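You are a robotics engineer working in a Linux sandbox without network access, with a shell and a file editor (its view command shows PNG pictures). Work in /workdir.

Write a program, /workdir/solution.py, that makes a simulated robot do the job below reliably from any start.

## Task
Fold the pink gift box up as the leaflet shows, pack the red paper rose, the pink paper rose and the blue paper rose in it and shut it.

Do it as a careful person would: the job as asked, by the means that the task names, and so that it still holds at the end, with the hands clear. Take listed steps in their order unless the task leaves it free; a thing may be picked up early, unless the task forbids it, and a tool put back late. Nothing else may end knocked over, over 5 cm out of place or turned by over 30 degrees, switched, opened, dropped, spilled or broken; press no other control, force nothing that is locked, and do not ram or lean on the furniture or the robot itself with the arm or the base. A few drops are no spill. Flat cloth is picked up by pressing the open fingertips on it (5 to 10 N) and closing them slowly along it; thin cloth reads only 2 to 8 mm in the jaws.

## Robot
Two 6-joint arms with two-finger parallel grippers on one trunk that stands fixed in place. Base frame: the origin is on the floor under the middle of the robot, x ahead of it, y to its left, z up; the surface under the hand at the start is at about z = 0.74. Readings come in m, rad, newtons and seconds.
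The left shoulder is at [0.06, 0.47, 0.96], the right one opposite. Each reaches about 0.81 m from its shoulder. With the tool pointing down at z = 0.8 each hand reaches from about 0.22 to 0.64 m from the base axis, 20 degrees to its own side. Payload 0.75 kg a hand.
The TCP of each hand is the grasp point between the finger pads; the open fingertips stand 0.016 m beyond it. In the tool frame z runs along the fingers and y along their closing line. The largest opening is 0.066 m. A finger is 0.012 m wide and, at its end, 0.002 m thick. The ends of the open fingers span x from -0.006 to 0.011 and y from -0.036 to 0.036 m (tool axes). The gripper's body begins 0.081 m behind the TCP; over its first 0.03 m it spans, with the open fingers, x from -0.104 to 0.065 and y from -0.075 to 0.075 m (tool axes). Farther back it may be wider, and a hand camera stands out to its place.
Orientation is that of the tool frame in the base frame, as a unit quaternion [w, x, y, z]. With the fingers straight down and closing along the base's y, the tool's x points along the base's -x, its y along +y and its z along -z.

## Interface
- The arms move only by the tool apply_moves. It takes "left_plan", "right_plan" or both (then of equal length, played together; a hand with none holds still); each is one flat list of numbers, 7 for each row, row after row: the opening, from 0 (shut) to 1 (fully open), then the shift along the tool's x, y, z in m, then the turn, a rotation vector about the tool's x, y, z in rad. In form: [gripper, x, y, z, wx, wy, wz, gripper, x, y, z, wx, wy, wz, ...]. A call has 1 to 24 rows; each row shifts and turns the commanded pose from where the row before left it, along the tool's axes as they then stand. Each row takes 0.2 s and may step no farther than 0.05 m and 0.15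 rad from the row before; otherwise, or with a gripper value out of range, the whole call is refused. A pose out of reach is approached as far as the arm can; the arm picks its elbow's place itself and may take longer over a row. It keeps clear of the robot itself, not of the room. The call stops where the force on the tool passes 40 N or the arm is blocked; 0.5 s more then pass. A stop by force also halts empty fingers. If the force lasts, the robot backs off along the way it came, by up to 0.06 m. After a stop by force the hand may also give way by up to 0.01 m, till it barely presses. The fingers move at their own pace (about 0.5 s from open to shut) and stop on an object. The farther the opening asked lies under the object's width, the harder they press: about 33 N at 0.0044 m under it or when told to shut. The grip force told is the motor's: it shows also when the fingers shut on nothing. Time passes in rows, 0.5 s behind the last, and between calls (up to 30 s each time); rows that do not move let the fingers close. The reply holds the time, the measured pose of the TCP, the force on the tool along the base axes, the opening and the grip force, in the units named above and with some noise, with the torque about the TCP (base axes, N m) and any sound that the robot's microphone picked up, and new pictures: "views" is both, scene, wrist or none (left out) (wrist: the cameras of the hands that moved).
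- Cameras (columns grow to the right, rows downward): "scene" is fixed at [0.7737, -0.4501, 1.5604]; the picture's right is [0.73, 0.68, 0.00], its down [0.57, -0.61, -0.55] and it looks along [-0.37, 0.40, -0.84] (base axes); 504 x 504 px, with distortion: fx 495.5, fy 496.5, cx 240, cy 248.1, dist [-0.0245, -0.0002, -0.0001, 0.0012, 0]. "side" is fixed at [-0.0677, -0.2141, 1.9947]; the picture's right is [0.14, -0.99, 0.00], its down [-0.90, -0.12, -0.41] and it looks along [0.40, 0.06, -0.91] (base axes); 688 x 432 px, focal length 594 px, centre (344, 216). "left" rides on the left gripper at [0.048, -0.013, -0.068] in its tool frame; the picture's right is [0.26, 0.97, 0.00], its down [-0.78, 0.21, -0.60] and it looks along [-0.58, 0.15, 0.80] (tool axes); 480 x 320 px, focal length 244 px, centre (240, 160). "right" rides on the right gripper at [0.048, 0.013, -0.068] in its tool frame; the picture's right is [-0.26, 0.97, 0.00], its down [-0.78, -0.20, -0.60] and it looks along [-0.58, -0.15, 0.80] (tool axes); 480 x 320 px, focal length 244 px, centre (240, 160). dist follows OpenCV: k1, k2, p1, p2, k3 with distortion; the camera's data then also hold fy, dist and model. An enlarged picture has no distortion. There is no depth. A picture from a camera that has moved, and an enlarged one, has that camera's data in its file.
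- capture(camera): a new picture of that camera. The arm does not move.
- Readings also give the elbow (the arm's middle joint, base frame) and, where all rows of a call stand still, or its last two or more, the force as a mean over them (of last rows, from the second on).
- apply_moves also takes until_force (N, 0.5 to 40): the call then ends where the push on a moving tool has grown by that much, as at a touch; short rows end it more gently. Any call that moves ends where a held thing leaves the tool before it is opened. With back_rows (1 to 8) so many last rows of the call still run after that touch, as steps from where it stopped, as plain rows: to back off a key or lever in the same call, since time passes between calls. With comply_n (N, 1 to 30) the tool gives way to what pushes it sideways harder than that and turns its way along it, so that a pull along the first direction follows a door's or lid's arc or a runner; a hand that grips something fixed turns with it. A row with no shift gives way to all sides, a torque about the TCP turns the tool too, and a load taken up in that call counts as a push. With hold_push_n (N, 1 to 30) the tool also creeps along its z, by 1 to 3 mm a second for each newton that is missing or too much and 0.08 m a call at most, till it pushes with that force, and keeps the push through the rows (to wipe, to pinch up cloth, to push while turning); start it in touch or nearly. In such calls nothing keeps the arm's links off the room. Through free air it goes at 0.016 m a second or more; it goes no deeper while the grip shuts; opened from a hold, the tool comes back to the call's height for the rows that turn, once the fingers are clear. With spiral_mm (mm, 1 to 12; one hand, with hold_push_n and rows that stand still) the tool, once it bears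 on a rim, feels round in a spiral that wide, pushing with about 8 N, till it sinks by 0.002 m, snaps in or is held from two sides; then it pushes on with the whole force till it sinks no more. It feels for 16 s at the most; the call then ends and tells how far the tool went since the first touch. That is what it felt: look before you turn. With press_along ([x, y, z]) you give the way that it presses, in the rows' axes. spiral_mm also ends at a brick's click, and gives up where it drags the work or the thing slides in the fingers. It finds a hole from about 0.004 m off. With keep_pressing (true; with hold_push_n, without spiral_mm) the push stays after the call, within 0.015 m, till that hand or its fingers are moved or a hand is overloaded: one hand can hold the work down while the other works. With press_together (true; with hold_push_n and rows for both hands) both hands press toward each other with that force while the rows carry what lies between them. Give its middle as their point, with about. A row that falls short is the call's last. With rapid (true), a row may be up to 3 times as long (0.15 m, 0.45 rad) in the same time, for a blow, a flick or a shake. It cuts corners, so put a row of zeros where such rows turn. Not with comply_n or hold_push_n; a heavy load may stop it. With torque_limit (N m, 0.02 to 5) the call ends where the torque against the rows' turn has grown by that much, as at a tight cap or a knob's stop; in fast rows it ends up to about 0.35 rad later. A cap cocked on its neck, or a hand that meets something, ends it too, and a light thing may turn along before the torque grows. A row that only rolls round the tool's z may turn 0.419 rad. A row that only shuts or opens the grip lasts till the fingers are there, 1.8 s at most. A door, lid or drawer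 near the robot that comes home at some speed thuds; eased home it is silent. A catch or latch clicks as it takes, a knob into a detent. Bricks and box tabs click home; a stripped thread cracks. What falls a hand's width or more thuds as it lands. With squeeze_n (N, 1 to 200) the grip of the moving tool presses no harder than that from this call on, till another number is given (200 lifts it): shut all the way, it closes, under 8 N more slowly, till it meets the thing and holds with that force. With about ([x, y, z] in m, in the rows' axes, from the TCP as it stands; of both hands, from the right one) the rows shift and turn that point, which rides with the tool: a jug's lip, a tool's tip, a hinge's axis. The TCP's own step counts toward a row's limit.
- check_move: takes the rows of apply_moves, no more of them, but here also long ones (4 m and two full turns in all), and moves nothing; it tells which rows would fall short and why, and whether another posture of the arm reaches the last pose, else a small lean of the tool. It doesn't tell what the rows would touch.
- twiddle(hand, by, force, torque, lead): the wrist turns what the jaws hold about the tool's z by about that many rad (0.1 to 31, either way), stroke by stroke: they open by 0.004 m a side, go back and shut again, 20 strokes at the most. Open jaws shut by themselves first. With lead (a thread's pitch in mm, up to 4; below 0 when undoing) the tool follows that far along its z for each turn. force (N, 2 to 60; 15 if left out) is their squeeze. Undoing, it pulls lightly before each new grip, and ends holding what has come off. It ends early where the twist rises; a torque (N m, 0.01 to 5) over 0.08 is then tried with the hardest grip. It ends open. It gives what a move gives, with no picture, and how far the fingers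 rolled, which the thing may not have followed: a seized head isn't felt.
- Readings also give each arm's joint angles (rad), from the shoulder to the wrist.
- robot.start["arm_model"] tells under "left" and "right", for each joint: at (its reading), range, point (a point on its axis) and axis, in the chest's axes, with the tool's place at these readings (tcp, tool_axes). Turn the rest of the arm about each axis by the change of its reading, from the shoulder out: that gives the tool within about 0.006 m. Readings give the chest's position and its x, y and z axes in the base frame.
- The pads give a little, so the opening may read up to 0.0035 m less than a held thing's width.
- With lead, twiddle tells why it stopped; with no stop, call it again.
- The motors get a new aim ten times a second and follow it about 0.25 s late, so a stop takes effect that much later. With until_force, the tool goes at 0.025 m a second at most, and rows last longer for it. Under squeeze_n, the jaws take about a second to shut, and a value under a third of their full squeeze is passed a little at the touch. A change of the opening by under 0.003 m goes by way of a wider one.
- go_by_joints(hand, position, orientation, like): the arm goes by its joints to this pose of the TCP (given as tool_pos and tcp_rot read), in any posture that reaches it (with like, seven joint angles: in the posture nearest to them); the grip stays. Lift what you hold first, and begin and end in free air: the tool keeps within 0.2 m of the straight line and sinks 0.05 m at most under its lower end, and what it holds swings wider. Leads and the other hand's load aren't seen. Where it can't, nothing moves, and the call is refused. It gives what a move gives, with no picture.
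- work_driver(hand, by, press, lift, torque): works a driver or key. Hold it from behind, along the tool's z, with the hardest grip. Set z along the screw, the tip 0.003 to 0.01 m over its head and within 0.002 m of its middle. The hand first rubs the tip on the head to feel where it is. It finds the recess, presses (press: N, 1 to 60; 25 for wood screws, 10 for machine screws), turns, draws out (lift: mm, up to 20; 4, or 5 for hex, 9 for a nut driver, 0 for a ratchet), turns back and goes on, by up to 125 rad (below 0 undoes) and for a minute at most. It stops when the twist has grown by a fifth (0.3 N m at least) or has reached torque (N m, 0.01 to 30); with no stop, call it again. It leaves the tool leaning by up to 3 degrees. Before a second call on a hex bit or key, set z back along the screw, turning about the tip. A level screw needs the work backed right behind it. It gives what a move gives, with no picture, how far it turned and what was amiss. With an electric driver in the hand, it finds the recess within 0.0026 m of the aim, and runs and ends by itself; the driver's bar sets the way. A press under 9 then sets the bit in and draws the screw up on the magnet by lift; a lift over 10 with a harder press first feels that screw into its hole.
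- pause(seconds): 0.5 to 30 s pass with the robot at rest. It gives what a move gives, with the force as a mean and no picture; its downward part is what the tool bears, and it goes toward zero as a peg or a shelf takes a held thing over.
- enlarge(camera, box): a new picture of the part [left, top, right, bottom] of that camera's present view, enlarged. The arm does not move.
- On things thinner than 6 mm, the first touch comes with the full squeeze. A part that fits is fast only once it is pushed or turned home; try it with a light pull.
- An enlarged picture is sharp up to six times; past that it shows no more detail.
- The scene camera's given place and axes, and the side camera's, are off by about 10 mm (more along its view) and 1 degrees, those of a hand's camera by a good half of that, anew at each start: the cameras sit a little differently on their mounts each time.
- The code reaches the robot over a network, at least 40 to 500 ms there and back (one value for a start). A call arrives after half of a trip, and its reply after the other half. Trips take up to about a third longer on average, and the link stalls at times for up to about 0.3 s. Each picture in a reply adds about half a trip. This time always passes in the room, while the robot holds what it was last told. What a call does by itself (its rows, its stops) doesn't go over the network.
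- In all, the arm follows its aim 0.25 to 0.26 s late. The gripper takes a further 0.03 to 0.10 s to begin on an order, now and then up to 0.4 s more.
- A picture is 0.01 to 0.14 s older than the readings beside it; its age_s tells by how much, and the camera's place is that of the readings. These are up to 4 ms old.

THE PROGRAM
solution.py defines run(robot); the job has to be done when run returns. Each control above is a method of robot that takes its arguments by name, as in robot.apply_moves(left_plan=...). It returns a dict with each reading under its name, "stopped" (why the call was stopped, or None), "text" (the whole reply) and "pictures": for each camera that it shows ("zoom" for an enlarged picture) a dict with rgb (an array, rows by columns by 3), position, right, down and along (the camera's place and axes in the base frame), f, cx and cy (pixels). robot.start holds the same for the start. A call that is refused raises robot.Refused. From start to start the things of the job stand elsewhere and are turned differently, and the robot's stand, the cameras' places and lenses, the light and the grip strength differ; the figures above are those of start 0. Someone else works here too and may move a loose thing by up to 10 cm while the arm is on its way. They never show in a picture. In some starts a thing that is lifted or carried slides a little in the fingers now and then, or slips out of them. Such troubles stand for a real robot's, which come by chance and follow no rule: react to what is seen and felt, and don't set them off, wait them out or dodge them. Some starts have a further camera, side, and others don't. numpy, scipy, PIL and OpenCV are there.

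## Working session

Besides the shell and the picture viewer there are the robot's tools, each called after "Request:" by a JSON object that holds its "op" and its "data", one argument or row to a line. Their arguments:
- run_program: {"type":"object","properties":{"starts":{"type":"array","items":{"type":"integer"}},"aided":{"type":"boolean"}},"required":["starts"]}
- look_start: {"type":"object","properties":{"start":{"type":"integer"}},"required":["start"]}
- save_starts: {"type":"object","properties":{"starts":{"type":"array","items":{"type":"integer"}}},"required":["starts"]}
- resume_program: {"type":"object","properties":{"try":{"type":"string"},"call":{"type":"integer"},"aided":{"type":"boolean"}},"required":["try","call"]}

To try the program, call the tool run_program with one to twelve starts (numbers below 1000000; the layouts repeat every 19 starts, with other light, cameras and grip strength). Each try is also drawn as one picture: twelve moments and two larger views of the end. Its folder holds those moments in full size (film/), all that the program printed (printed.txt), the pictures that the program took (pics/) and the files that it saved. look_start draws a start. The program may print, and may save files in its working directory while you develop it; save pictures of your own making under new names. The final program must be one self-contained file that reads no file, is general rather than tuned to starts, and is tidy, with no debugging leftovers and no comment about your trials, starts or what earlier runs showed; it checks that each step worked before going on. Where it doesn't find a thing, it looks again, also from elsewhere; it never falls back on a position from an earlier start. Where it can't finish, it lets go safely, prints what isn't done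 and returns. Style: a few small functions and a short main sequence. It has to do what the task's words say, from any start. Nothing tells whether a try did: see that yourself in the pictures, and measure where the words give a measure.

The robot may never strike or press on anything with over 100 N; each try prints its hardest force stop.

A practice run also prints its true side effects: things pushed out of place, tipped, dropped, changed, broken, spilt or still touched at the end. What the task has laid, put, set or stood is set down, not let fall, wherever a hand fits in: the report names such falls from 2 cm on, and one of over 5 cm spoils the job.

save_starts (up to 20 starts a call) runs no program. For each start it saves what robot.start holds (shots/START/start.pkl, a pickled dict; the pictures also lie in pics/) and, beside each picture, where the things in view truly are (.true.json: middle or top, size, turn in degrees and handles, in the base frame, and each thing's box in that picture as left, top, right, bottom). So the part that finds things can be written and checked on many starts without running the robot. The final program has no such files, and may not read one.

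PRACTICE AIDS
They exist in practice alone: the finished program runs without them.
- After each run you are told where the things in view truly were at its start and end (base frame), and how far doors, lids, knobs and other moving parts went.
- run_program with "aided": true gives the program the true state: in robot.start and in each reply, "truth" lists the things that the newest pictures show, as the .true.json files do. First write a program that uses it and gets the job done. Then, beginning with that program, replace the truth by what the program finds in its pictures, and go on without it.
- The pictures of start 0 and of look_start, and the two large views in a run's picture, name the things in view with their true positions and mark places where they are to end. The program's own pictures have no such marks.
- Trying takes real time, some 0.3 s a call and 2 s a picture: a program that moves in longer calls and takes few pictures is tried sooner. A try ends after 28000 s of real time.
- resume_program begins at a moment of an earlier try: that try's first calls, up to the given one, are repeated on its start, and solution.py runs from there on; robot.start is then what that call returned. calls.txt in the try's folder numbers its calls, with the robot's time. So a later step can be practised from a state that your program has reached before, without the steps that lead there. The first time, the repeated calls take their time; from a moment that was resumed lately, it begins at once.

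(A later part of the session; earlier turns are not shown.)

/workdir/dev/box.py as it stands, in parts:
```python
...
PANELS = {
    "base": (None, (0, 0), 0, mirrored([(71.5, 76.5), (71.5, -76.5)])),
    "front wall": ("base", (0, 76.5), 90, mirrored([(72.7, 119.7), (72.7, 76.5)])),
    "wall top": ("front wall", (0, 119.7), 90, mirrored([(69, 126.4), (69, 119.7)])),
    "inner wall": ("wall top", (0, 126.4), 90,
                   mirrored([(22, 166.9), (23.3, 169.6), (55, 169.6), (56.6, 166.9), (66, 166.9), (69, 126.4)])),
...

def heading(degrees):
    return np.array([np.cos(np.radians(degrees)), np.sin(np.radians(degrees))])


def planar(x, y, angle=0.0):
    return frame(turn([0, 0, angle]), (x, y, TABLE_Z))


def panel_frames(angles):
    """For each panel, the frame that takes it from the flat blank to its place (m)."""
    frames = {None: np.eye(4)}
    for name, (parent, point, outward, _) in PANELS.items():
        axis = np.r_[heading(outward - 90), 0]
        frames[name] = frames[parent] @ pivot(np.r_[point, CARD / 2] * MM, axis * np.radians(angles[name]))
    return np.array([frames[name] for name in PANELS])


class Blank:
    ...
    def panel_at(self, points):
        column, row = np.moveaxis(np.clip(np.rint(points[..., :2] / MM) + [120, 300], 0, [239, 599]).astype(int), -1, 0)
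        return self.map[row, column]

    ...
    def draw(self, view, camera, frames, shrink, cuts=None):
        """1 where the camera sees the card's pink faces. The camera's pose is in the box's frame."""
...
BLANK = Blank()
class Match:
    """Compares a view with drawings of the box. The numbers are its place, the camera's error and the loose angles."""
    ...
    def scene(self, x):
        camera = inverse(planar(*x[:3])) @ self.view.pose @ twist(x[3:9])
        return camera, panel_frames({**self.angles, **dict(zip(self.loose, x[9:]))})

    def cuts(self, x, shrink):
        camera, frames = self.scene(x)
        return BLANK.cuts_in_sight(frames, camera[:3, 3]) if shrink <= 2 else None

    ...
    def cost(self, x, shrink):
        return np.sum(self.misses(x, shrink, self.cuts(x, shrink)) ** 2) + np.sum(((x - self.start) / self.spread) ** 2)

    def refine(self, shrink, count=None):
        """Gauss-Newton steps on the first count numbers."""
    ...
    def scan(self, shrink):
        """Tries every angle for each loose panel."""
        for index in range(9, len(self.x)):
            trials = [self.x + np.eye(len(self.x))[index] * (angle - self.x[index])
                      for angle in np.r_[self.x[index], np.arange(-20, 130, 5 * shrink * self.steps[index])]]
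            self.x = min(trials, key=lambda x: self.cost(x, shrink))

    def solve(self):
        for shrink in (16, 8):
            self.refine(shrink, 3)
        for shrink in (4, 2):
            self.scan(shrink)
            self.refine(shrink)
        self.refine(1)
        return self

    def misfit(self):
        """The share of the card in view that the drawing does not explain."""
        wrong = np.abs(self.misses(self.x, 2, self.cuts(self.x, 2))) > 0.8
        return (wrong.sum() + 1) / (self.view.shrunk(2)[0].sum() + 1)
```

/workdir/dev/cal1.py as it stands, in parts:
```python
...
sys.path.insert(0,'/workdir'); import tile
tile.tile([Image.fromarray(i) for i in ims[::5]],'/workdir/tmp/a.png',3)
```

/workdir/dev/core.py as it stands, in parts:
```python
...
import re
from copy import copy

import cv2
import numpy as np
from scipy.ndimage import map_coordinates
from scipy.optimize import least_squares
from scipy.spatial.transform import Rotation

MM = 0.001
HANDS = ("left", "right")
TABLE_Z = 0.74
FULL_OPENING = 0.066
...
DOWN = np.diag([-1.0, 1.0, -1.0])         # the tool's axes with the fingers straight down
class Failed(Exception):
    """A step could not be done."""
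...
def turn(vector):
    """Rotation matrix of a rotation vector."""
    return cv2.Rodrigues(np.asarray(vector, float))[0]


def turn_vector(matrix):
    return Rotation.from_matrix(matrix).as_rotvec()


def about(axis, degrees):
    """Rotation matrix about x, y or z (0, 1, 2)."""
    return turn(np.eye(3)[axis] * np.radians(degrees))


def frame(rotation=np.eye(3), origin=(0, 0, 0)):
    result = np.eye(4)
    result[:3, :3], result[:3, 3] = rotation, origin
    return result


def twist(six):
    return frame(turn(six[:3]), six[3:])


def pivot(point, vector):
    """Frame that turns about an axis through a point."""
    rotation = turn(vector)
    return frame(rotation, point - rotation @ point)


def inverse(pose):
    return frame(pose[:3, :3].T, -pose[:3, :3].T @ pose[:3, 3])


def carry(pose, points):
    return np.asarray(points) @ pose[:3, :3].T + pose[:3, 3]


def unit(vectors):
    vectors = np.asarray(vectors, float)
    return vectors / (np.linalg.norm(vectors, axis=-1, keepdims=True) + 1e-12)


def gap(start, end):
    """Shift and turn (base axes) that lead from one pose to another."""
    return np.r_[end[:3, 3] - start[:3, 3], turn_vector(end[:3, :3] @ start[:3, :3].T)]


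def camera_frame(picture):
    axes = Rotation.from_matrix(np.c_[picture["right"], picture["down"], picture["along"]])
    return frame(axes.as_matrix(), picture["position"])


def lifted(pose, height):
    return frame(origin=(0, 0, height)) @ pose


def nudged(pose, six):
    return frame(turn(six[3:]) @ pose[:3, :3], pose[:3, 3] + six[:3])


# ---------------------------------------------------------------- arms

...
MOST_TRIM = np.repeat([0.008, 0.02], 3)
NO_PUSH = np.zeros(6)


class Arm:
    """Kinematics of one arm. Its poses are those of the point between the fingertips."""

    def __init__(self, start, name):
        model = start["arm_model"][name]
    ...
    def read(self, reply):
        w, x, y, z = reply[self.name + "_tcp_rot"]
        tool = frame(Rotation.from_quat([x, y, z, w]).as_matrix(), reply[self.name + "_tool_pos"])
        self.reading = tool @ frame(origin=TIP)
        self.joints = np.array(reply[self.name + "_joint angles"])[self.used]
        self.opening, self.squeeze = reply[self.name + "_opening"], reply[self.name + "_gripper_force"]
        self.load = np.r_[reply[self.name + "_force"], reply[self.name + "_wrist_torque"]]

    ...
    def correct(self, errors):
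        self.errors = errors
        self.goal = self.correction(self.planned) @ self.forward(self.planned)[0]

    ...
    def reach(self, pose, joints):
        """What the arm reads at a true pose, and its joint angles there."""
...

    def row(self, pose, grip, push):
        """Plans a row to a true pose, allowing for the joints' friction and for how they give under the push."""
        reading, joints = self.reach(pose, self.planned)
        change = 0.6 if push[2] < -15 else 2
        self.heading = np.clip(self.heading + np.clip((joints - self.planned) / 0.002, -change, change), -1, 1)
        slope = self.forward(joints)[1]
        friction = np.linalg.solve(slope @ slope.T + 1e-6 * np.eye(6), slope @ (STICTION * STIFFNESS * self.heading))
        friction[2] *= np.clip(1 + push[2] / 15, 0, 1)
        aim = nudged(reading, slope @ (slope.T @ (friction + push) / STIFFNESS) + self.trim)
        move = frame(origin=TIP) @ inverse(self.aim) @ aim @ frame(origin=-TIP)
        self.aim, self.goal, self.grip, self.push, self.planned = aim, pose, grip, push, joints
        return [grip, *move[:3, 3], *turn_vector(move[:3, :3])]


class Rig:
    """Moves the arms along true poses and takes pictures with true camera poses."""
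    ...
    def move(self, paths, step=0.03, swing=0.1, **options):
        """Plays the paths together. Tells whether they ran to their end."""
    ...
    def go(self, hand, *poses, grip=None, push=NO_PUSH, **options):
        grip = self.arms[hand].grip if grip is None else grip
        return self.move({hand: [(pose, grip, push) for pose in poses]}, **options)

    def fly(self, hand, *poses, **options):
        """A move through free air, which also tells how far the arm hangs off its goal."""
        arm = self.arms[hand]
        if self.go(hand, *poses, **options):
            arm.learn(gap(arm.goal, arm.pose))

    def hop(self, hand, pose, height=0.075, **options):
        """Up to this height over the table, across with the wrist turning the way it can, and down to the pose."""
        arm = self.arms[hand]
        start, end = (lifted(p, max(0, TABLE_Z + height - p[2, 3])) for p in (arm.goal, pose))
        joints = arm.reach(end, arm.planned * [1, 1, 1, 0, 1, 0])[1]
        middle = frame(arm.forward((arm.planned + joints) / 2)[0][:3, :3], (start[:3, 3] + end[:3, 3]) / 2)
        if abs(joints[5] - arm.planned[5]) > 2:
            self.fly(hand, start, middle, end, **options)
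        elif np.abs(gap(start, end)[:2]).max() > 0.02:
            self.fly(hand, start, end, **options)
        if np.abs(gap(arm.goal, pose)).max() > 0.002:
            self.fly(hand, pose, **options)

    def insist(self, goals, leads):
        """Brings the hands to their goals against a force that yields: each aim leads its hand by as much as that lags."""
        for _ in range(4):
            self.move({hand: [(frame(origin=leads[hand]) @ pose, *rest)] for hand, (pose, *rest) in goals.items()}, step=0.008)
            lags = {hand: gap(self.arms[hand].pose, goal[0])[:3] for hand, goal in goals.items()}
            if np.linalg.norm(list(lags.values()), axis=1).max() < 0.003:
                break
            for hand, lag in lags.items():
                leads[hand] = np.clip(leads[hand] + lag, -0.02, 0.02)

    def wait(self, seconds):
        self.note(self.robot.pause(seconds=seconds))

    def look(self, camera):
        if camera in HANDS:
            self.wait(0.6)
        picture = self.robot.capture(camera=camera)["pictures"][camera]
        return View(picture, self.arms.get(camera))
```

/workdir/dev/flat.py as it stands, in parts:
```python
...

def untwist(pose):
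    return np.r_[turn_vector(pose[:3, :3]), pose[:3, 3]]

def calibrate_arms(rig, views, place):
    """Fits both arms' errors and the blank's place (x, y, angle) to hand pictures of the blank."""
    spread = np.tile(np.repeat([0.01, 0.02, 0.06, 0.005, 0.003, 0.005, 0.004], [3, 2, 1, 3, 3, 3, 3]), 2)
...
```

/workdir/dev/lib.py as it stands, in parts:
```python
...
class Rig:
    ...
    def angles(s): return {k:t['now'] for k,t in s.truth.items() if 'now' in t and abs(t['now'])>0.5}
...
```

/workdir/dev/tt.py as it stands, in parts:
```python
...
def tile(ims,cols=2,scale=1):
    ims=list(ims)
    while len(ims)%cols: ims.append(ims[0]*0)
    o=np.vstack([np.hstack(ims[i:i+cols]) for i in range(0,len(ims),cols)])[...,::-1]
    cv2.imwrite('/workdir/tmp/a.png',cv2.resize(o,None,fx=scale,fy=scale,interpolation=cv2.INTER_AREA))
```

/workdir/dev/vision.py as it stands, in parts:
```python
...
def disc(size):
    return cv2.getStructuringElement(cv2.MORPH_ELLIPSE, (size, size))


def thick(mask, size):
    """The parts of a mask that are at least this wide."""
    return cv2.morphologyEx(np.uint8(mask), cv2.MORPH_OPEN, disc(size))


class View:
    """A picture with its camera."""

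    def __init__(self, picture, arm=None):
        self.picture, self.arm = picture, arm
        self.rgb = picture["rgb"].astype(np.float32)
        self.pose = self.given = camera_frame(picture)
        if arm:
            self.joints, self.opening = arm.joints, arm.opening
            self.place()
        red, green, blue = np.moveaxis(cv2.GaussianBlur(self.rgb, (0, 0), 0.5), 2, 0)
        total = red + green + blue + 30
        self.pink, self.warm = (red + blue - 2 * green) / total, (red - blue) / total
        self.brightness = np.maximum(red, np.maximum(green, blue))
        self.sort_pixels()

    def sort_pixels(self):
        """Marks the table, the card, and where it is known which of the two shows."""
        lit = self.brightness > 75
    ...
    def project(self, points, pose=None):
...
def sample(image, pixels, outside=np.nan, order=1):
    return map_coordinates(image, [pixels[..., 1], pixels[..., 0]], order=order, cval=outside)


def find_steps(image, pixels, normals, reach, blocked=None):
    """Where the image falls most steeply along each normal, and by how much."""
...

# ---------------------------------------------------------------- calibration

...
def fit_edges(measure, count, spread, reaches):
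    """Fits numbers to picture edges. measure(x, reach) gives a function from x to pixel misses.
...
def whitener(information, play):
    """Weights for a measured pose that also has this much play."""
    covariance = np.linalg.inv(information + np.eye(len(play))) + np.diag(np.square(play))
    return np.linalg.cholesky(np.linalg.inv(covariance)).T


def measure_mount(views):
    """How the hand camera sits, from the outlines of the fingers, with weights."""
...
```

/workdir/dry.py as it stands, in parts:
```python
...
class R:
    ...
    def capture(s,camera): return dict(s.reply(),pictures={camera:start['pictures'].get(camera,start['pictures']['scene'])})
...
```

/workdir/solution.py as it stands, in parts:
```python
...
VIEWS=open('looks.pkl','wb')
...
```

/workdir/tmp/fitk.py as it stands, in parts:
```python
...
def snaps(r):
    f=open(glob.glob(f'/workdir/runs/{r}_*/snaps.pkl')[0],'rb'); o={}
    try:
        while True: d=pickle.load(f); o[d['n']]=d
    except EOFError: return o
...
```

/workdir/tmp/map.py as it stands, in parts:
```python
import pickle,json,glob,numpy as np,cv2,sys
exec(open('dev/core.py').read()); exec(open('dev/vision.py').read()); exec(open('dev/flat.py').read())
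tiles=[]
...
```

```bash
cd /workdir; cp dev/core.py dev/old/core7.py
python3 - <<'E'
import re
s=open('dev/core.py').read()
s=s.replace('''from copy import copy

import cv2
import numpy as np
from scipy.ndimage import map_coordinates
''','''from copy import copy
from itertools import product

import cv2
import numpy as np
from scipy.ndimage import distance_transform_edt, map_coordinates
''')
s=s.replace('''HANDS = ("left", "right")
''','''HANDS = {"left": 1, "right": -1}          # with the sign of their side
''')
s=s.replace('''def lifted(pose, height):
    return frame(origin=(0, 0, height)) @ pose

''','''def lifted(pose, height):
    return frame(origin=(0, 0, height)) @ pose


def at_least(pose, height):
    """The pose, lifted to this height over the table if it is lower."""
    return lifted(pose, max(0, TABLE_Z + height - pose[2, 3]))

''')
s=s.replace('''def camera_frame(picture):''','''def heading(degrees):
    return np.array([np.cos(np.radians(degrees)), np.sin(np.radians(degrees))])


def planar(x, y, angle=0.0):
    """Frame on the table."""
    return frame(turn([0, 0, angle]), (x, y, TABLE_Z))


def hand_pose(ground, point, lean=(0, 0), spin=0):
    """Fingertip pose at a point (mm) of a frame on the table; the wrist leans toward its X and Y by these degrees."""
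    tilt = turn(np.radians([-lean[1], lean[0], 0]))
    return ground @ frame(tilt @ about(2, spin) @ DOWN, np.array(point, float) * MM)


def camera_frame(picture):''')
s=s.replace('''def pivot(point, vector):''','''def untwist(pose):
    return np.r_[turn_vector(pose[:3, :3]), pose[:3, 3]]


def pivot(point, vector):''')
s=s.replace('''NO_PUSH = np.zeros(6)

''','''NO_PUSH = np.zeros(6)


def pressing(force, along=(0, 0)):
    return np.r_[along, -force, 0, 0, 0.0]

''')
s=s.replace('''    def row(self, pose, grip, push):''','''    def posture(self, pose):
        """Joint angles for a true pose, with the wrist untwisted; None if it is out of reach."""
        try:
            return self.reach(pose, np.r_[self.planned[:3], 0, 1, 0])[1]
        except Failed:
            return None

    def row(self, pose, grip, push):''')
a=s.index('    def hop(self'); b=s.index('    def insist(')
s=s[:a]+'''    def hop(self, hand, pose, height=0.075, **options):
        """Up to this height over the table, across with the wrist turning the way it can, and down to the pose."""
        arm = self.arms[hand]
        height = max(height, arm.goal[2, 3] - TABLE_Z, pose[2, 3] - TABLE_Z)
        start, end = at_least(arm.goal, height), at_least(pose, height)
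        joints = arm.posture(end)
        if joints is not None and abs(joints[5] - arm.planned[5]) > 2:
            middle = frame(arm.forward((arm.planned + joints) / 2)[0][:3, :3], (start[:3, 3] + end[:3, 3]) / 2)
            self.fly(hand, start, middle, end, **options)
        elif np.abs(gap(start, end)).max() > 0.02:
            self.fly(hand, start, end, **options)
        if np.abs(gap(arm.goal, pose)).max() > 0.002:
            self.fly(hand, pose, **options)

    def park(self, hand):
        self.hop(hand, frame(DOWN, (0.3, 0.36 * HANDS[hand] - 0.06, 0.98)), grip=1, squeeze_n=200)

'''+s[b:]
a=s.index('    def look(self')
s=s[:a]+'''    def look(self, hand, point, distance, lean, spin=0, least=0.11):
        """Takes a picture that shows a point of the table just above the fingertips."""
        arm = self.arms[hand]
        spot = carry(arm.camera, unit([0, -0.3, 1]) * distance * MM)
        pose = hand_pose(planar(*point[:2]), (0, 0, 0), lean, spin) @ frame(origin=-spot)
        self.hop(hand, at_least(pose, least), grip=1, squeeze_n=200)
        self.wait(0.6)
        return View(self.robot.capture(camera=hand)["pictures"][hand], arm)
'''
open('dev/core.py','w').write(s)

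s=open('dev/box.py').read()
a=s.index('def heading('); b=s.index('def panel_frames')
s=s[:a]+s[b:]
s=s.replace('''    def solve(self):
        for shrink in (16, 8):
            self.refine(shrink, 3)
        for shrink in (4, 2):
            self.scan(shrink)
            self.refine(shrink)
        self.refine(1)
        return self
''','''    def search(self):
        """Tries places all over the table and keeps the best."""
        places = product(np.arange(0.22, 0.56, 0.04), np.arange(-0.34, 0.1, 0.04), np.radians(np.arange(-180, 180, 18)))
        results = []
        for self.x in sorted((np.r_[place, self.start[3:]] for place in places), key=lambda x: self.cost(x, 16))[:6]:
            self.refine(16, 3)
            self.refine(8, 3)
            results.append(self.x)
        self.x = min(results, key=lambda x: self.cost(x, 8))
        return self

    def solve(self, finest=1):
        for shrink in (16, 8):
            self.refine(shrink, 3)
        for shrink in (4, 2):
            self.scan(shrink)
            self.refine(shrink)
        if finest == 1:
            self.refine(1)
        return self
''')
s+='''

class Box:
    """What is known of the box: its place on the table (x, y, turn) and the angles of its creases."""

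    def __init__(self, place):
        self.place, self.angles = place, dict.fromkeys(PANELS, 0.0)

    @property
    def pose(self):
        return planar(*self.place)

    def points(self, place=None):
        """Points all over the card."""
        flat = np.argwhere(BLANK.map[::8, ::8] >= 0)[:, ::-1] * 8 - [120, 300]
        frames = panel_frames(self.angles)[BLANK.panel_at(flat * MM)]
        points = np.einsum("nij,nj->ni", frames[:, :3, :2], flat * MM) + frames[:, :3, 3]
        return carry(self.pose if place is None else planar(*place), points)
'''
open('dev/box.py','w').write(s)

s=open('dev/vision.py').read()
s=s.replace('''    """A picture with its camera."""

    def __init__(self, picture, arm=None):
        self.picture, self.arm = picture, arm
        self.rgb = picture["rgb"].astype(np.float32)
        self.pose = self.given = camera_frame(picture)
        if arm:
            self.joints, self.opening = arm.joints, arm.opening
            self.place()
''','''    """A picture from a hand's camera."""

    def __init__(self, picture, arm):
        self.picture, self.arm, self.joints, self.opening = picture, arm, arm.joints, arm.opening
        self.rgb = picture["rgb"].astype(np.float32)
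        self.given = camera_frame(picture)
        self.place()
''')
s=s.replace('''        self.brightness = np.maximum(red, np.maximum(green, blue))
''','''        self.brightness, self.redness = np.maximum(red, np.maximum(green, blue)), red + blue - 2 * green
''')
a=s.index('# ---------------------------------------------------------------- calibration')
cal=s[a:].rstrip()+'\n'; open('dev/vision.py','w').write(s[:a].rstrip()+'\n')
open('tmp/cal_head.py','w').write(cal)
E
{ echo; echo; cat tmp/cal_head.py; cat <<'E'


def outline_edges():
    """Points on the flat blank's outline, its direction there and points inside."""
    ends = BLANK.cuts[:, 2:]
    along = np.tile(unit(ends[:, 1] - ends[:, 0]), (2, 1))
    points = np.concatenate([ends[:, 0] * share + ends[:, 1] * (1 - share) for share in (0.3, 0.7)])
    normals = np.tile(BLANK.normals, (2, 1))
    free = np.all([BLANK.panel_at(points + normals * out * MM) < 0 for out in (4, 7, 10)], axis=0)
    return points[free], along[free], (points - 2 * MM * normals)[free]


def measure_camera(view, box):
    """The camera's pose in the frame of the flat blank, with weights; None if it does not show the blank."""
    view.place()
    match = Match(view, box.place, box.angles, [], (0.05, 0.03)).solve(finest=2)
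    start = match.scene(match.x)[0]
    points, along, inside = outline_edges()
    redness = cv2.GaussianBlur(view.redness, (0, 0), 0.5)

    def measure(x, reach):
        pixels, normals = view.normals(points, along, inside, start @ twist(x))
        found, strength = find_steps(redness, pixels, normals, reach, 1 - view.known)
        good = (strength > 30) & (carry(inverse(start), points)[:, 2] > 0.02)
        return lambda x: view.misses(points[good], found[good], normals[good], start @ twist(x))
    x, information, misses = fit_edges(measure, 6, np.repeat([0.06, 0.02], 3), (10, 6, 3, 2))
    if len(misses) < 50 or np.percentile(misses, 75) > 0.5:
        return None
    return start @ twist(x), whitener(information, np.repeat([0.002, 0.0006], 3))


def fit_arms(rig, box, views):
    """Fits both arms' errors and the blank's place to the pictures. Tells whether they all agree."""
    spread = np.tile(np.repeat([0.01, 0.02, 0.06, 0.005, 0.003, 0.005, 0.004], [3, 2, 1, 3, 3, 3, 3]), 2)
    mounts = {hand: measure_mount([view for view in views if view.arm.name == hand]) for hand in HANDS}
    seen = [(view, *camera) for view in views if (camera := measure_camera(view, box))]
    if min(sum(view.arm.name == hand for view, *_ in seen) for hand in HANDS) < 3:
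        return False

    def misses(x):
        errors = dict(zip(HANDS, x[:36].reshape(2, 18)))
        parts = [weights @ untwist(inverse(planar(*x[36:]) @ camera) @ view.place(errors[view.arm.name]))
                 for view, camera, weights in seen]
        parts += [weights @ (errors[hand][12:] - mount) for hand, (mount, weights) in mounts.items()]
        return np.concatenate(parts + [x[:36] / spread])
    fit = least_squares(misses, np.r_[np.zeros(36), box.place], loss="soft_l1", f_scale=2.5, x_scale=0.01)
    if fit.fun.std() > 3:
        return False
    for hand, errors in zip(HANDS, fit.x[:36].reshape(2, 18)):
        rig.arms[hand].correct(errors)
    for view in views:
        view.place()
    box.place = fit.x[36:]
    return True


# Y on the blank, distance, lean toward X and toward the hand's own side, spin away from that side
CALIBRATION_VIEWS = ((90, 330, 0, 20, 0), (110, 250, -10, 10, -20), (90, 260, -20, 40, -50), (60, 230, 10, 35, 20),
                     (100, 230, 0, 35, 60), (60, 260, 0, 20, 90), (60, 240, -10, 25, 150))


def calibrate(rig, box):
    """Learns from pictures of the flat blank where the hands truly are. Gives the pictures, or None."""
    views = []
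    for hand, sign in HANDS.items():
        for y, distance, forward, aside, spin in CALIBRATION_VIEWS:
            point = carry(box.pose, [0, (sign * y - 30) * MM, 0])
            try:
                views.append(rig.look(hand, point, distance, (forward, sign * aside), -sign * spin, least=0.125))
            except Failed:
                continue
        rig.park(hand)
    return views if fit_arms(rig, box, views) else None


def find_blank(rig):
    """Finds the flat blank and calibrates the arms on it. Gives the box and the pictures."""
    for hand, point in (("right", (0.37, -0.15)), ("left", (0.4, -0.05)), ("right", (0.3, -0.25)), ("right", (0.45, -0.1))):
        box = Box(np.r_[point, 0])
        match = Match(rig.look(hand, point, 440, (5, 10 * HANDS[hand])), box.place, box.angles, [], (0.02, 0.01))
        box.place = match.search().solve(finest=2).x[:3]
        rig.park(hand)
        if match.misfit() < 0.15 and (views := calibrate(rig, box)):
            return box, views
    raise Failed("the flat box was not found")


def observe(rig, box, hand, point, loose=(), distance=270):
    """Updates the box's place and the angles of the loose panels; looks again from elsewhere where that fails."""
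    for farther, forward, aside in ((0, 0, 10), (60, 8, 25), (130, -10, 15)):
        view = rig.look(hand, carry(box.pose, np.r_[point, 0] * MM), distance + farther, (forward, aside * HANDS[hand]))
        match = Match(view, box.place, box.angles, loose, (0.004, 0.0015)).solve()
        if match.misfit() > 0.02:
            match.search().solve()
        if match.misfit() < 0.02:
            box.place = match.x[:3]
            box.angles.update(zip(loose, match.x[9:]))
            return view
    raise Failed("the box does not look as expected")
E
} > dev/cal.py
cat > dev/roses.py <<'E'


# ---------------------------------------------------------------- roses

ROSES = ("red", "pink", "blue")
SLOTS = ((-20, -42), (20, -8), (-20, 26))       # their places in the box
PACKING_LEAN = 12
# balls (x, y, z, radius; mm from the fingertips, tool frame) that cover the open hand
HAND_BALLS = np.array([(0, sign * y, z, radius) for sign in (1, -1) for y, z, radius in ((36, -4, 4), (42, -30, 12), (48, -65, 18), (50, -112, 30))]
                      + [(0, 0, -112, 32), (45, 0, -86, 22), (-72, 0, -142, 34), (0, 0, -175, 45)]) * MM


def table_grid(cell, *heights):
    x, y, z = np.meshgrid(np.arange(0.15, 0.75, cell), np.arange(-0.45, 0.45, cell), np.add(heights, TABLE_Z), indexing="ij")
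    return np.stack([x, y, z], -1)


def roses_in(view):
    """The places of the roses that a picture shows whole."""
    grid = table_grid(0.002, 0.014)[:, :, 0]
    pixels = view.project(grid)
    pink, warm = (sample(image, pixels, outside=0) for image in (view.pink, view.warm))
    masks = {"red": (pink > 0.35) & (warm > 0.36), "pink": (pink > 0.29) & (warm < 0.36), "blue": warm < -0.2}
    found = {}
    for colour, mask in masks.items():
        count, labels = cv2.connectedComponents(thick(cv2.morphologyEx(np.uint8(mask), cv2.MORPH_CLOSE, disc(3)), 7))
        for blob in (np.uint8(labels == label) for label in range(1, count)):
            ring = cv2.dilate(blob, disc(9)) > cv2.dilate(blob, disc(5))
            if 950 < 4 * blob.sum() < 2800 and ((warm > 0.06) | (pink > 0.05))[ring].mean() > 0.75:
                found[colour] = grid[blob > 0].mean(axis=0)[:2]
    return found


class Room:
    """What stands on the table: all places behind which no picture shows the table, and the roses."""

    def __init__(self, views):
        sightings = [roses_in(view) for view in views]
        self.roses = {colour: np.median([seen[colour] for seen in sightings if colour in seen], axis=0)
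                      for colour in ROSES if any(colour in seen for seen in sightings)}
        grid = table_grid(0.01, *np.arange(0.012, 0.22, 0.01))
        solid = np.all([sample(view.known, view.project(grid), outside=0, order=0) == 0 for view in views], axis=0)
        for place in self.roses.values():
            solid[np.linalg.norm(grid[..., :2] - place, axis=-1) < 0.036] = False
        self.corner, self.distances = grid[0, 0, 0], distance_transform_edt(~np.logical_and.accumulate(solid, axis=2)) * 0.01

    def space(self, points, others):
        """How far the points are from all that stands fixed, and from these other points."""
        fixed = map_coordinates(self.distances, ((points - self.corner) / 0.01).T, order=1, mode="nearest") - 0.005
        return np.minimum(fixed, np.linalg.norm(points[:, None] - others, axis=2).min(axis=1))

    def clearance(self, pose, box, held):
        """The least distance of the open hand from all things but the rose of this colour."""
        others = np.array([(*place + 0.017 * heading(angle), TABLE_Z + 0.022)
                           for colour, place in self.roses.items() if colour != held for angle in range(0, 360, 45)])
        card = box.points()
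        others = np.r_[others.reshape(-1, 3), card[card[:, 2] > TABLE_Z + 0.01], [[0, 0, 0]]]
        return (self.space(carry(pose, HAND_BALLS[:, :3]), others) - HAND_BALLS[:, 3]).min()


def survey(rig, views=()):
    """Looks over the table with the left hand, until it has seen all roses."""
    views = list(views)
    for spin, points in ((0, ((0.3, 0.3), (0.32, 0.08), (0.44, 0.3), (0.46, 0.1), (0.58, 0.22), (0.58, 0.02))),
                         (-90, ((0.42, 0.24), (0.42, 0.12), (0.42, 0), (0.42, -0.12)))):
        views += [rig.look("left", (x, y), 340, (np.interp(x, [0.3, 0.58], [5, -15]), np.interp(y, [-0.1, 0.3], [25, 0])), spin)
                  for x, y in points]
        room = Room(views)
        if len(room.roses) == len(ROSES):
            return room
    raise Failed("not all three roses were found")


def rose_pose(place, lean, toward, height=7):
    """The wrist leans toward this direction; the fingers close across it."""
    return hand_pose(planar(*place, np.radians(toward)), (0, 0, height), (lean, 0), 180)


def best_grasp(rig, room, box, colour, place, lean):
    """The clearance and the pose of the roomiest hold, with this lean, of a rose at this place."""
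    arm, options = rig.arms["left"], [(-1, 0, None)]
    for toward in range(30, 240, 15):
        pose = rose_pose(place, lean, toward)
        joints = [arm.posture(lifted(pose, height)) for height in (-0.012, 0.08)]
        if all(angles is not None and angles[4] > 0.3 and abs(angles[5]) < 2.2 for angles in joints):
            options.append((min(room.clearance(pose, box, colour), 0.02), -abs(toward - 110), pose))
    return max(options, key=lambda option: option[:2])[::2]


def sight_rose(rig, room, colour):
    """A close look at where the rose should be; where it is not, a search."""
    for distance in (230, 380):
        x, y = room.roses[colour]
        seen = roses_in(rig.look("left", (x, y), distance, (np.interp(x, [0.35, 0.65], [5, -20]), np.interp(y, [-0.1, 0.3], [28, 0])), least=0.135))
        room.roses.update(seen)
        if colour in seen and distance < 300:
            return
    room.roses.update(survey(rig).roses)


def holds_rose(arm):
    return 0.026 < arm.opening < 0.048


def carry_rose(rig, room, box, colour, start, end):
    """Takes the rose at one pose and sets it down at the other, as low as the way allows. Tells whether it arrived."""
    arm = rig.arms["left"]
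    way = [nudged(start, gap(start, end) * share) for share in np.linspace(0, 1, 20)]
    height = next((height for height in (0.045, 0.068, 0.1) if min(room.clearance(at_least(pose, height), box, colour) for pose in way) > 0.012), 0.14)
    height = max(height, 0.068 * (end[2, 3] > start[2, 3] + MM))
    rig.hop("left", lifted(start, 0.04), 0.135, grip=1)
    rig.fly("left", start)
    rig.go("left", start, grip=0, squeeze_n=5)
    if holds_rose(arm):
        rig.go("left", at_least(start, height), step=0.02)
    if holds_rose(arm):
        rig.hop("left", at_least(end, height), height, step=0.02)
    if holds_rose(arm):
        rig.fly("left", lifted(end, 0.008), step=0.015)
        rig.go("left", end)
    arrived = holds_rose(arm)
    rig.go("left", arm.goal, grip=(arm.opening + 0.009) / FULL_OPENING if arrived else 0.7, squeeze_n=200)
    rig.go("left", at_least(arm.goal, 0.09))
    if arrived:
        room.roses[colour] = end[:2, 3]
    return arrived


def move_rose(rig, room, box, colour, taboo):
    """Sets a rose down at a free spot, away from the taboo points, from where it can be packed."""
    grasps = [(*best_grasp(rig, room, box, colour, room.roses[colour], lean), lean) for lean in (PACKING_LEAN, 24, 34, 44)]
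    _, start, lean = max(grasps, key=lambda grasp: min(grasp[0], 0.008) - 1e-5 * grasp[2])
    if start is None:
        raise Failed(f"the {colour} rose is out of reach")
    spots = table_grid(0.015, 0.02).reshape(-1, 3)
    spots = spots[(spots[:, 0] > 0.27) & (np.linalg.norm(spots[:, :2] - rig.arms["left"].points[0, :2], axis=1) < 0.6)]
    others = np.array([(*place, TABLE_Z + 0.02) for name, place in room.roses.items() if name != colour])
    spots = spots[(room.space(spots, others) > 0.05) & (np.linalg.norm(spots[:, None, :2] - taboo[:, :2], axis=2).min(axis=1) > 0.07)]
    costs = np.linalg.norm(spots[:, :2] - room.roses[colour], axis=1) - 6 * np.minimum(room.space(spots, others), 0.075)
    for spot in spots[np.argsort(costs)][:40, :2]:
        clearance, end = best_grasp(rig, room, box, colour, spot, lean)
        if clearance > 0.008 and best_grasp(rig, room, box, colour, spot, PACKING_LEAN)[0] > 0.008:
            return carry_rose(rig, room, box, colour, start, end)
    raise Failed(f"there is no free spot for the {colour} rose")


def clear_roses(rig, room, box):
    """Moves the roses that lie where the box is dragged or folded, or too far off to be packed."""
    path = np.concatenate([box.points(place)[::3] for place in np.linspace(box.place, SIDES_PLACE, 8)])
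    work = np.concatenate([box.points(place)[::3] for place in (SIDES_PLACE, FRONT_PLACE, LID_PLACE)])

    def misplaced(colour):
        place = room.roses[colour]
        return (np.linalg.norm(path[:, :2] - place, axis=1).min() < 0.035 or np.linalg.norm(work[:, :2] - place, axis=1).min() < 0.058
                or best_grasp(rig, room, box, colour, place, PACKING_LEAN)[0] < 0.002)
    for colour in sorted(ROSES, key=lambda colour: -room.roses[colour][1]):
        for _ in range(4):
            if not misplaced(colour):
                break
            sight_rose(rig, room, colour)
            if misplaced(colour):
                move_rose(rig, room, box, colour, np.r_[path, work])
    rig.park("left")
E
cat > dev/moves0.py <<'E'


# ---------------------------------------------------------------- folding

SIDES_PLACE, FRONT_PLACE, LID_PLACE = (0.37, -0.065, 0), (0.345, -0.035, 0), (0.375, -0.03, 0)


def drag(rig, box, target):
    """Slides the box over the table with the open fingertips on its base."""
    def at(place, height=2.5):
        return hand_pose(planar(*place), (0, 0, height))
    way = target - box.place
    friction = 5 * unit(way[:2]) * min(1, np.linalg.norm(way[:2]) / 0.02)
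    rig.hop("right", at(box.place, 55), grip=1)
    rig.fly("right", at(box.place, 9))
    rig.move({"right": [(at(box.place), 1, NO_PUSH), (at(box.place), 1, pressing(18)), (at(box.place + 0.1 * way), 1, pressing(18, friction)),
                        (at(target), 1, pressing(18, friction)), (at(target), 1, pressing(12)), (at(target), 1, pressing(4)),
                        (at(target, 6), 1, NO_PUSH), (at(target, 60), 1, NO_PUSH)]}, step=0.012, swing=0.04)
    box.place = np.array(target)


def settle(rig, box, target, slack=0.008):
    """Drags the box until it lies at the target. Tells whether it had to be moved."""
    for count in range(5):
        way = target - box.place
        if np.linalg.norm(way[:2]) < slack and abs(way[2]) < 6 * slack:
            return count > 0
        drag(rig, box, target)
        observe(rig, box, "right", (0, -30), distance=330)
    raise Failed("the box could not be brought within reach of both hands")
E
echo "dev/core.py dev/vision.py dev/box.py dev/cal.py dev/roses.py dev/moves0.py" > dev/PARTS; cat dev/PARTS; tail -5 dev/vision.py; head -8 dev/box.py
```

```text
dev/core.py dev/vision.py dev/box.py dev/cal.py dev/roses.py dev/moves0.py
        fall *= sample(blocked, line[:, 3:-3], 1, 0) == 0
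    index, best = np.arange(len(pixels)), fall[:, 1:-1].argmax(axis=1) + 1
    before, peak, after = (fall[index, best + k] for k in (-1, 0, 1))
    fine = 0.5 * np.clip(0.5 * (before - after) / (before - 2 * peak + after - 1e-6), -1, 1)
    return pixels + normals * (offsets[3:-3][best] + fine)[:, None], peak * (np.minimum(before, after) > 0)


# ---------------------------------------------------------------- the box
# Its frame: origin under the middle of the base, Y toward the front wall, X toward the "far" side. Lengths in mm.

def mirrored(half):
    return half + [(-x, y) for x, y in half[::-1]]
```

```bash
cd /workdir; cp dev/dbg.py dev/old/dbg7.py
cat > dev/dbg.py <<'E'

import pickle, time, os
np.set_printoptions(precision=1,suppress=True,linewidth=200)
LOG=open('log.txt','w')
def log(*a): print(*a,file=LOG,flush=True)
TRUE={'far side':'left side','near side':'right side','far front ear':'left front ear','near front ear':'right front ear','far back ear':'left back ear','near back ear':'right back ear','far wing':'left lid wing','near wing':'right lid wing','flap':'lid flap'}
SHORT={'far side':'Fs','near side':'Ns','far front ear':'FF','near front ear':'NF','far back ear':'FB','near back ear':'NB','front wall':'fw','wall top':'wt','inner wall':'iw','back wall':'bw','lid':'lid','far wing':'Fw','near wing':'Nw','flap':'fl'}
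class Spy:
    """wraps the robot, keeps the truth"""
    def __init__(s,robot):
        s._r=robot; s.Refused=robot.Refused; s.start=robot.start; s.truth={}; s.roses=[]; s.n=0; s.fresh=set(); s.clock=0; s.eat(robot.start)
    def eat(s,r):
        s.clock=r.get('clock',s.clock)
        roses=[t['centre'] for t in r.get('truth',[]) if t['name']=='paper rose']
        if roses: s.roses=roses
        for t in r.get('truth',[]):
            k=t['name'].replace('pink gift box','').strip(); s.truth[k]=t; s.fresh.add(k)
        if 'click' in r['text'] or 'thud' in r['text']: log('   call',s.n,'SOUND',[l for l in r['text'].split('\n') if 'sound' in l or 'click' in l or 'thud' in l])
        if r['stopped'] and 'left the tool' not in r['stopped']: log('   call',s.n,'STOPPED',r['stopped'][:150])
        if 'out of reach' in r['text']: log('   call',s.n,[l[:150] for l in r['text'].split('\n') if 'out of reach' in l])
        return r
    def __getattr__(s,n):
        def f(**k):
            try: r=getattr(s._r,n)(**k)
            except s.Refused as e: s.n+=1; log('   call',s.n,'REFUSED',str(e)[:200]); raise
            s.n+=1; return s.eat(r)
        return f
    def now(s,n): return s.truth.get(TRUE.get(n,n),{}).get('now',np.nan)
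    def angles(s):
        return ' '.join(f"{v}={s.now(k):.0f}" for k,v in SHORT.items() if abs(s.now(k))>1.5)
    def place(s):
        t=s.truth.get('',dict(centre=[np.nan]*3,yaw=np.nan)); return np.array([t['centre'][0],t['centre'][1],np.radians((t['yaw']%360)-180)])
MEM={}; SNAPS=open('snaps.pkl','wb'); VIEWS=open('looks.pkl','wb'); U=np.array([1e3,1e3,57.3])
def mark(rig,name):
    log(f'== [{rig.robot.n}] {rig.robot.clock:.0f}s',name,'|',rig.robot.angles(),rig.robot.place()*U)
    pickle.dump(dict(arms={h:a.__dict__ for h,a in rig.arms.items()},extra={k:vars(v) if isinstance(v,(Box,Room)) else v for k,v in MEM.items()},n=rig.robot.n,truth=rig.robot.truth),SNAPS); SNAPS.flush()
def begin(robot): return Rig(Spy(robot))
def restore(robot,blob):
    import base64
    d=pickle.loads(base64.b64decode(blob)); rig=Rig.__new__(Rig); rig.robot=Spy(robot); rig.robot.n=d['n']; rig.reply=robot.start; rig.arms={}
    rig.robot.truth={**d.get('truth',{}),**rig.robot.truth}
    for h,a in d['arms'].items(): rig.arms[h]=Arm.__new__(Arm); rig.arms[h].__dict__.update(a)
    for k,c in (('box',Box),('room',Room)):
        if k in d['extra']: MEM[k]=c.__new__(c); vars(MEM[k]).update(d['extra'][k])
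    return rig,MEM.get('box'),MEM.get('room')
def state(rig,tag,*hands):
    s=''; box=MEM['box'].pose
    for h in hands:
        a=rig.arms[h]; p=carry(inverse(box),a.pose[:3,3])*1e3; g=gap(a.goal,a.pose)
        s+=f" {h[0]}:{p} m{np.round(g[:3]@box[:3,:3]*1e3)} F{np.round(a.load[:3]@box[:3,:3])} op{a.opening*1e3:.1f},{a.squeeze:.0f}N"
    log(f'[{rig.robot.n}]',tag,s,'|',rig.robot.angles(),rig.robot.place()*U)
def wrap(owner,name):
    def deco(f):
        old=owner[name] if isinstance(owner,dict) else getattr(owner,name)
        new=lambda *a,**k: f(old,*a,**k)
        if isinstance(owner,dict): owner[name]=new
        else: setattr(owner,name,new)
    return deco
G=globals(); LAST={}
@wrap(Rig,'look')
def _(old,rig,hand,*a,**k):
    v=old(rig,hand,*a,**k); LAST['look']=LAST.get('look',-1)+1
    pickle.dump(dict(picture=v.picture,pose=v.pose,hand=hand,joints=v.joints,opening=v.opening,n=rig.robot.n,box=rig.robot.place(),roses=rig.robot.roses,guess='box' in MEM and (MEM['box'].place,dict(MEM['box'].angles)),
        angles={k:rig.robot.now(k) for k in SHORT}),VIEWS); VIEWS.flush()
    return v
@wrap(Match,'misfit')
def _(old,m):
    LAST['misfit']=r=old(m); LAST['x']=m.x; return r
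@wrap(G,'observe')
def _(old,rig,box,hand,point,loose=(),*a,**k):
    n=LAST.get('look',-1); rig.robot.fresh=set()
    try: v=old(rig,box,hand,point,loose,*a,**k)
    except Failed: log('   observe FAILED',LAST['misfit']); raise
    if '' not in rig.robot.fresh: rig.wait(.5)
    log(f'[{rig.robot.n}] see#{LAST["look"]}{"*"*(LAST["look"]-n-1)} {hand[0]} mf{LAST["misfit"]*1e3:.1f} at',np.round(box.place*U),'err',(box.place-rig.robot.place())*U,' '.join(f'{SHORT[k]}={box.angles[k]:.0f}/{rig.robot.now(k):.0f}' for k in loose))
    return v
@wrap(G,'least_squares')
def _(old,*a,**k):
    LAST['fit']=r=old(*a,**k); return r
@wrap(G,'measure_camera')
def _(old,*a):
    r=old(*a); LAST['good']=LAST.get('good','')+'01'[r is not None]; return r
@wrap(G,'fit_arms')
def _(old,rig,box,views):
    LAST['good']=''; p=box.place; r=old(rig,box,views); f=LAST['fit'].fun
    log(f'[{rig.robot.n}] calib',r,LAST['good'],f'std {f.std():.2f} max {abs(f).max():.1f} seed err',(p-rig.robot.place())*U,'err',(box.place-rig.robot.place())*U); return r
def rose_errors(rig,roses):
    return ' '.join(f"{c}{np.round(p*1e3)}e{min([np.linalg.norm(p-t[:2]) for t in rig.robot.roses]+[9])*1e3:.0f}" for c,p in roses.items())
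@wrap(G,'sight_rose')
def _(old,rig,room,colour):
    n=LAST.get('look',-1); old(rig,room,colour); log(f'[{rig.robot.n}] sight{"*"*(LAST["look"]-n-1)}',rose_errors(rig,{colour:room.roses[colour]}))
@wrap(G,'carry_rose')
def _(old,rig,room,box,colour,start,end):
    r=old(rig,room,box,colour,start,end)
    log(f'[{rig.robot.n}] carry',colour,r,np.round(start[:2,3]*1e3),np.round(end[:2,3]*1e3),f'lean {np.degrees(np.arccos(-start[2,2])):.0f}'); return r
E
cat > dev/tt.py <<'E'
"""offline tests"""
import pickle,glob,time,sys
for p in open('/workdir/dev/PARTS').read().split(): exec(open('/workdir/'+p).read())
np.set_printoptions(precision=1,suppress=True,linewidth=200)
U=np.array([1e3,1e3,57.3])
def load(f):
    f=open(glob.glob(f)[0],'rb'); o=[]
    try:
        while True: o.append(pickle.load(f))
    except EOFError: return o
def mkview(d,arm=None):
    if arm: arm.joints,arm.opening=d['joints'],d['opening']; return View(d['picture'],arm)
    class A:
        joints=opening=None; errors=np.zeros(18); name=d['hand']
        def correction(s,*a): return np.eye(4)
    v=View(d['picture'],A()); v.pose=d['pose']; return v
def overlay(m,x=None):
    x=m.x if x is None else x; v=m.view
    r=BLANK.draw(v,*m.scene(x),1,m.cuts(x,1))*v.known-v.card
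    o=np.dstack([128+127*r,128+127*r*0+40*v.card-20,128-127*r])*(0.4+0.6*v.known[...,None])
    return np.hstack([v.rgb,o]).astype(np.uint8)
def tile(ims,cols=2,scale=1):
    ims=list(ims)
    while len(ims)%cols: ims.append(ims[0]*0)
    o=np.vstack([np.hstack(ims[i:i+cols]) for i in range(0,len(ims),cols)])[...,::-1]
    cv2.imwrite('/workdir/tmp/a.png',cv2.resize(np.uint8(o),None,fx=scale,fy=scale,interpolation=cv2.INTER_AREA))
E
cat > tmp/t.py <<'E'
exec(open('/workdir/dev/tt.py').read())
class Rb: start=pickle.load(open('shots/1/start.pkl','rb'))
rig=Rig(Rb)
vs=[mkview(dict(picture=p,joints=j,opening=o),rig.arms[h]) for p,h,j,o in load('runs/020_start1/views.pkl')[0]]
t=time.time(); box=Box(np.array([.37,-.15,0])); m=Match(vs[7],box.place,box.angles,[],(.02,.01)).search().solve(2); print(m.x[:3]*U,m.misfit(),time.time()-t)
box.place=m.x[:3]+[.02,-.02,.05]; t=time.time()
print([measure_camera(v,box) is not None for v in vs],time.time()-t)
t=time.time(); print(fit_arms(rig,box,vs),box.place*U,time.time()-t)
old=[d for d in load('runs/020_start1/snaps.pkl') if d['n']==99][0]
for h in HANDS:
    a=rig.arms[h]
    for p in ((0,0,0),(70,100,0),(0,-200,0)):
        q=a.posture(hand_pose(planar(.36,-.05),p)); f=a.forward(q)[0]
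        print(h,gap(a.correction(q)@f,a.correction(q,old['arms'][h]['errors'])@f)*1e3)
t=time.time(); room=Room(vs); print(room.roses,time.time()-t)
E
python3 tmp/t.py
```

```text
[338.8 -75.4  -8.3] 0.000901955499418221 2.958305835723877
[True, True, True, False, True, True, True, True, True, True, True, True, True, True] 6.393386363983154
True [358.2 -62.7  -9.1] 8.752723932266235Traceback (most recent call last):
  File "/workdir/tmp/t.py", line 13, in <module>
    q=a.posture(hand_pose(planar(.36,-.05),p)); f=a.forward(q)[0]
                                                  ~~~~~~~~~^^^
  File "<string>", line 186, in forward
  File "<string>", line 170, in links
TypeError: unsupported operand type(s) for -: 'NoneType' and 'float'
```

```bash
cd /workdir; sed -i 's/hand_pose(planar(.36,-.05),p))/hand_pose(planar(.36,-.05),p,(0,HANDS[h]*(25 if h=="left" else 10))) if p[1]*HANDS[h]>-150 else hand_pose(planar(.36,-.05),(0,30,0),(0,20)))/' tmp/t.py; python3 tmp/t.py
```

```text
[338.8 -75.4  -8.3] 0.000901955499418221 2.789482831954956
[True, True, True, False, True, True, True, True, True, True, True, True, True, True] 6.468016862869263
True [358.2 -62.7  -9.1] 8.825284957885742
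left [ 0.4  0.4  0.2  0.3  0.3 -1.4]
left [ 0.3  0.4  0.   0.1  0.6 -1.5]
left [ 0.4  0.4  0.2  0.3  0.5 -1.5]
right [ 0.  -0.   0.1 -0.  -0.1 -1.3]Traceback (most recent call last):
  File "/workdir/tmp/t.py", line 13, in <module>
    q=a.posture(hand_pose(planar(.36,-.05),p,(0,HANDS[h]*(25 if h=="left" else 10))) if p[1]*HANDS[h]>-150 else hand_pose(planar(.36,-.05),(0,30,0),(0,20))); f=a.forward(q)[0]
                                                                                                                                                                ~~~~~~~~~^^^
  File "<string>", line 186, in forward
  File "<string>", line 170, in links
TypeError: unsupported operand type(s) for -: 'NoneType' and 'float'
```

```bash
cd /workdir; cat > dev/s1.py <<'E'
def run(robot):
    rig=begin(robot)
    for hand in HANDS: rig.park(hand)
    box,views=find_blank(rig); MEM['box']=box; mark(rig,'calibrated')
    MEM['room']=room=survey(rig,views); log(rose_errors(rig,room.roses)); mark(rig,'surveyed')
    clear_roses(rig,room,box); mark(rig,'cleared')
    observe(rig, box, "right", (0, -30), distance=330)
    if settle(rig,box,SIDES_PLACE):
        rig.park('right'); calibrate(rig,box)
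    mark(rig,'ready')
E
cat > mk.sh <<'E'
#!/bin/bash
# mk.sh experiment [run-number call]
cd /workdir; cat $(cat dev/PARTS) dev/dbg.py dev/$1.py > solution.py
if [ -n "$3" ]; then python3 - <<P
import pickle,glob
f=open(glob.glob('runs/$2*/snaps.pkl')[0],'rb'); got=None
try:
    while True:
        d=pickle.load(f)
        if d['n']==$3: got=d
except EOFError: pass
assert got; pickle.dump(got,open('tmp/state.pkl','wb'))
P
echo "BLOB='$(base64 -w0 tmp/state.pkl)'" >> solution.py
fi
python3 -c "import ast;ast.parse(open('solution.py').read())"; python3 -m pyflakes solution.py 2>/dev/null | grep -v "redefinition\|imported but"
E
cat > show.sh <<'E'
#!/bin/bash
# show.sh RUN [grep pattern]  : logs of all starts of a run
cd /workdir; for R in runs/$1*; do echo "#### $R"; grep -E "${2:-.}" $R/log.txt | sed 's/  */ /g; s/\[ /[/g; s/\. / /g; s/\.\]/]/g'; grep -A40 Traceback $R/printed.txt | tail -5; done
E
cat > tmp/t2.py <<'E'
exec(open('/workdir/dev/tt.py').read())
class Rb: start=pickle.load(open('shots/1/start.pkl','rb'))
rig=Rig(Rb)
vs=[mkview(dict(picture=p,joints=j,opening=o),rig.arms[h]) for p,h,j,o in load('runs/020_start1/views.pkl')[0]]
box=Box(np.array([.358,-.063,-.16])); fit_arms(rig,box,vs)
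t=time.time(); room=Room(vs); print({k:v*1e3 for k,v in room.roses.items()},time.time()-t)
for c,p in room.roses.items():
    t=time.time(); r=best_grasp(rig,room,box,c,p,12); print(c,r[0]*1e3,r[1] is not None and r[1][:3,2]*100,time.time()-t)
H=(room.distances==0).sum(2)[::-1,::-1]
tile([cv2.applyColorMap(np.uint8(cv2.resize(np.float32(H),None,fx=6,fy=6,interpolation=0)*12),2)[...,::-1]],1)
E
python3 tmp/t2.py; ./mk.sh s1
```

```text
{'red': array([536.4, 151.6]), 'pink': array([348.2, 165.5]), 'blue': array([633.5,  73.7])} 0.29154086112976074
red 20.0 [  5.4 -20.1 -97.8] 0.06619882583618164
pink 20.0 [-10.4 -18.  -97.8] 0.062401771545410156
blue -1000.0 False 0.1921525001525879
```

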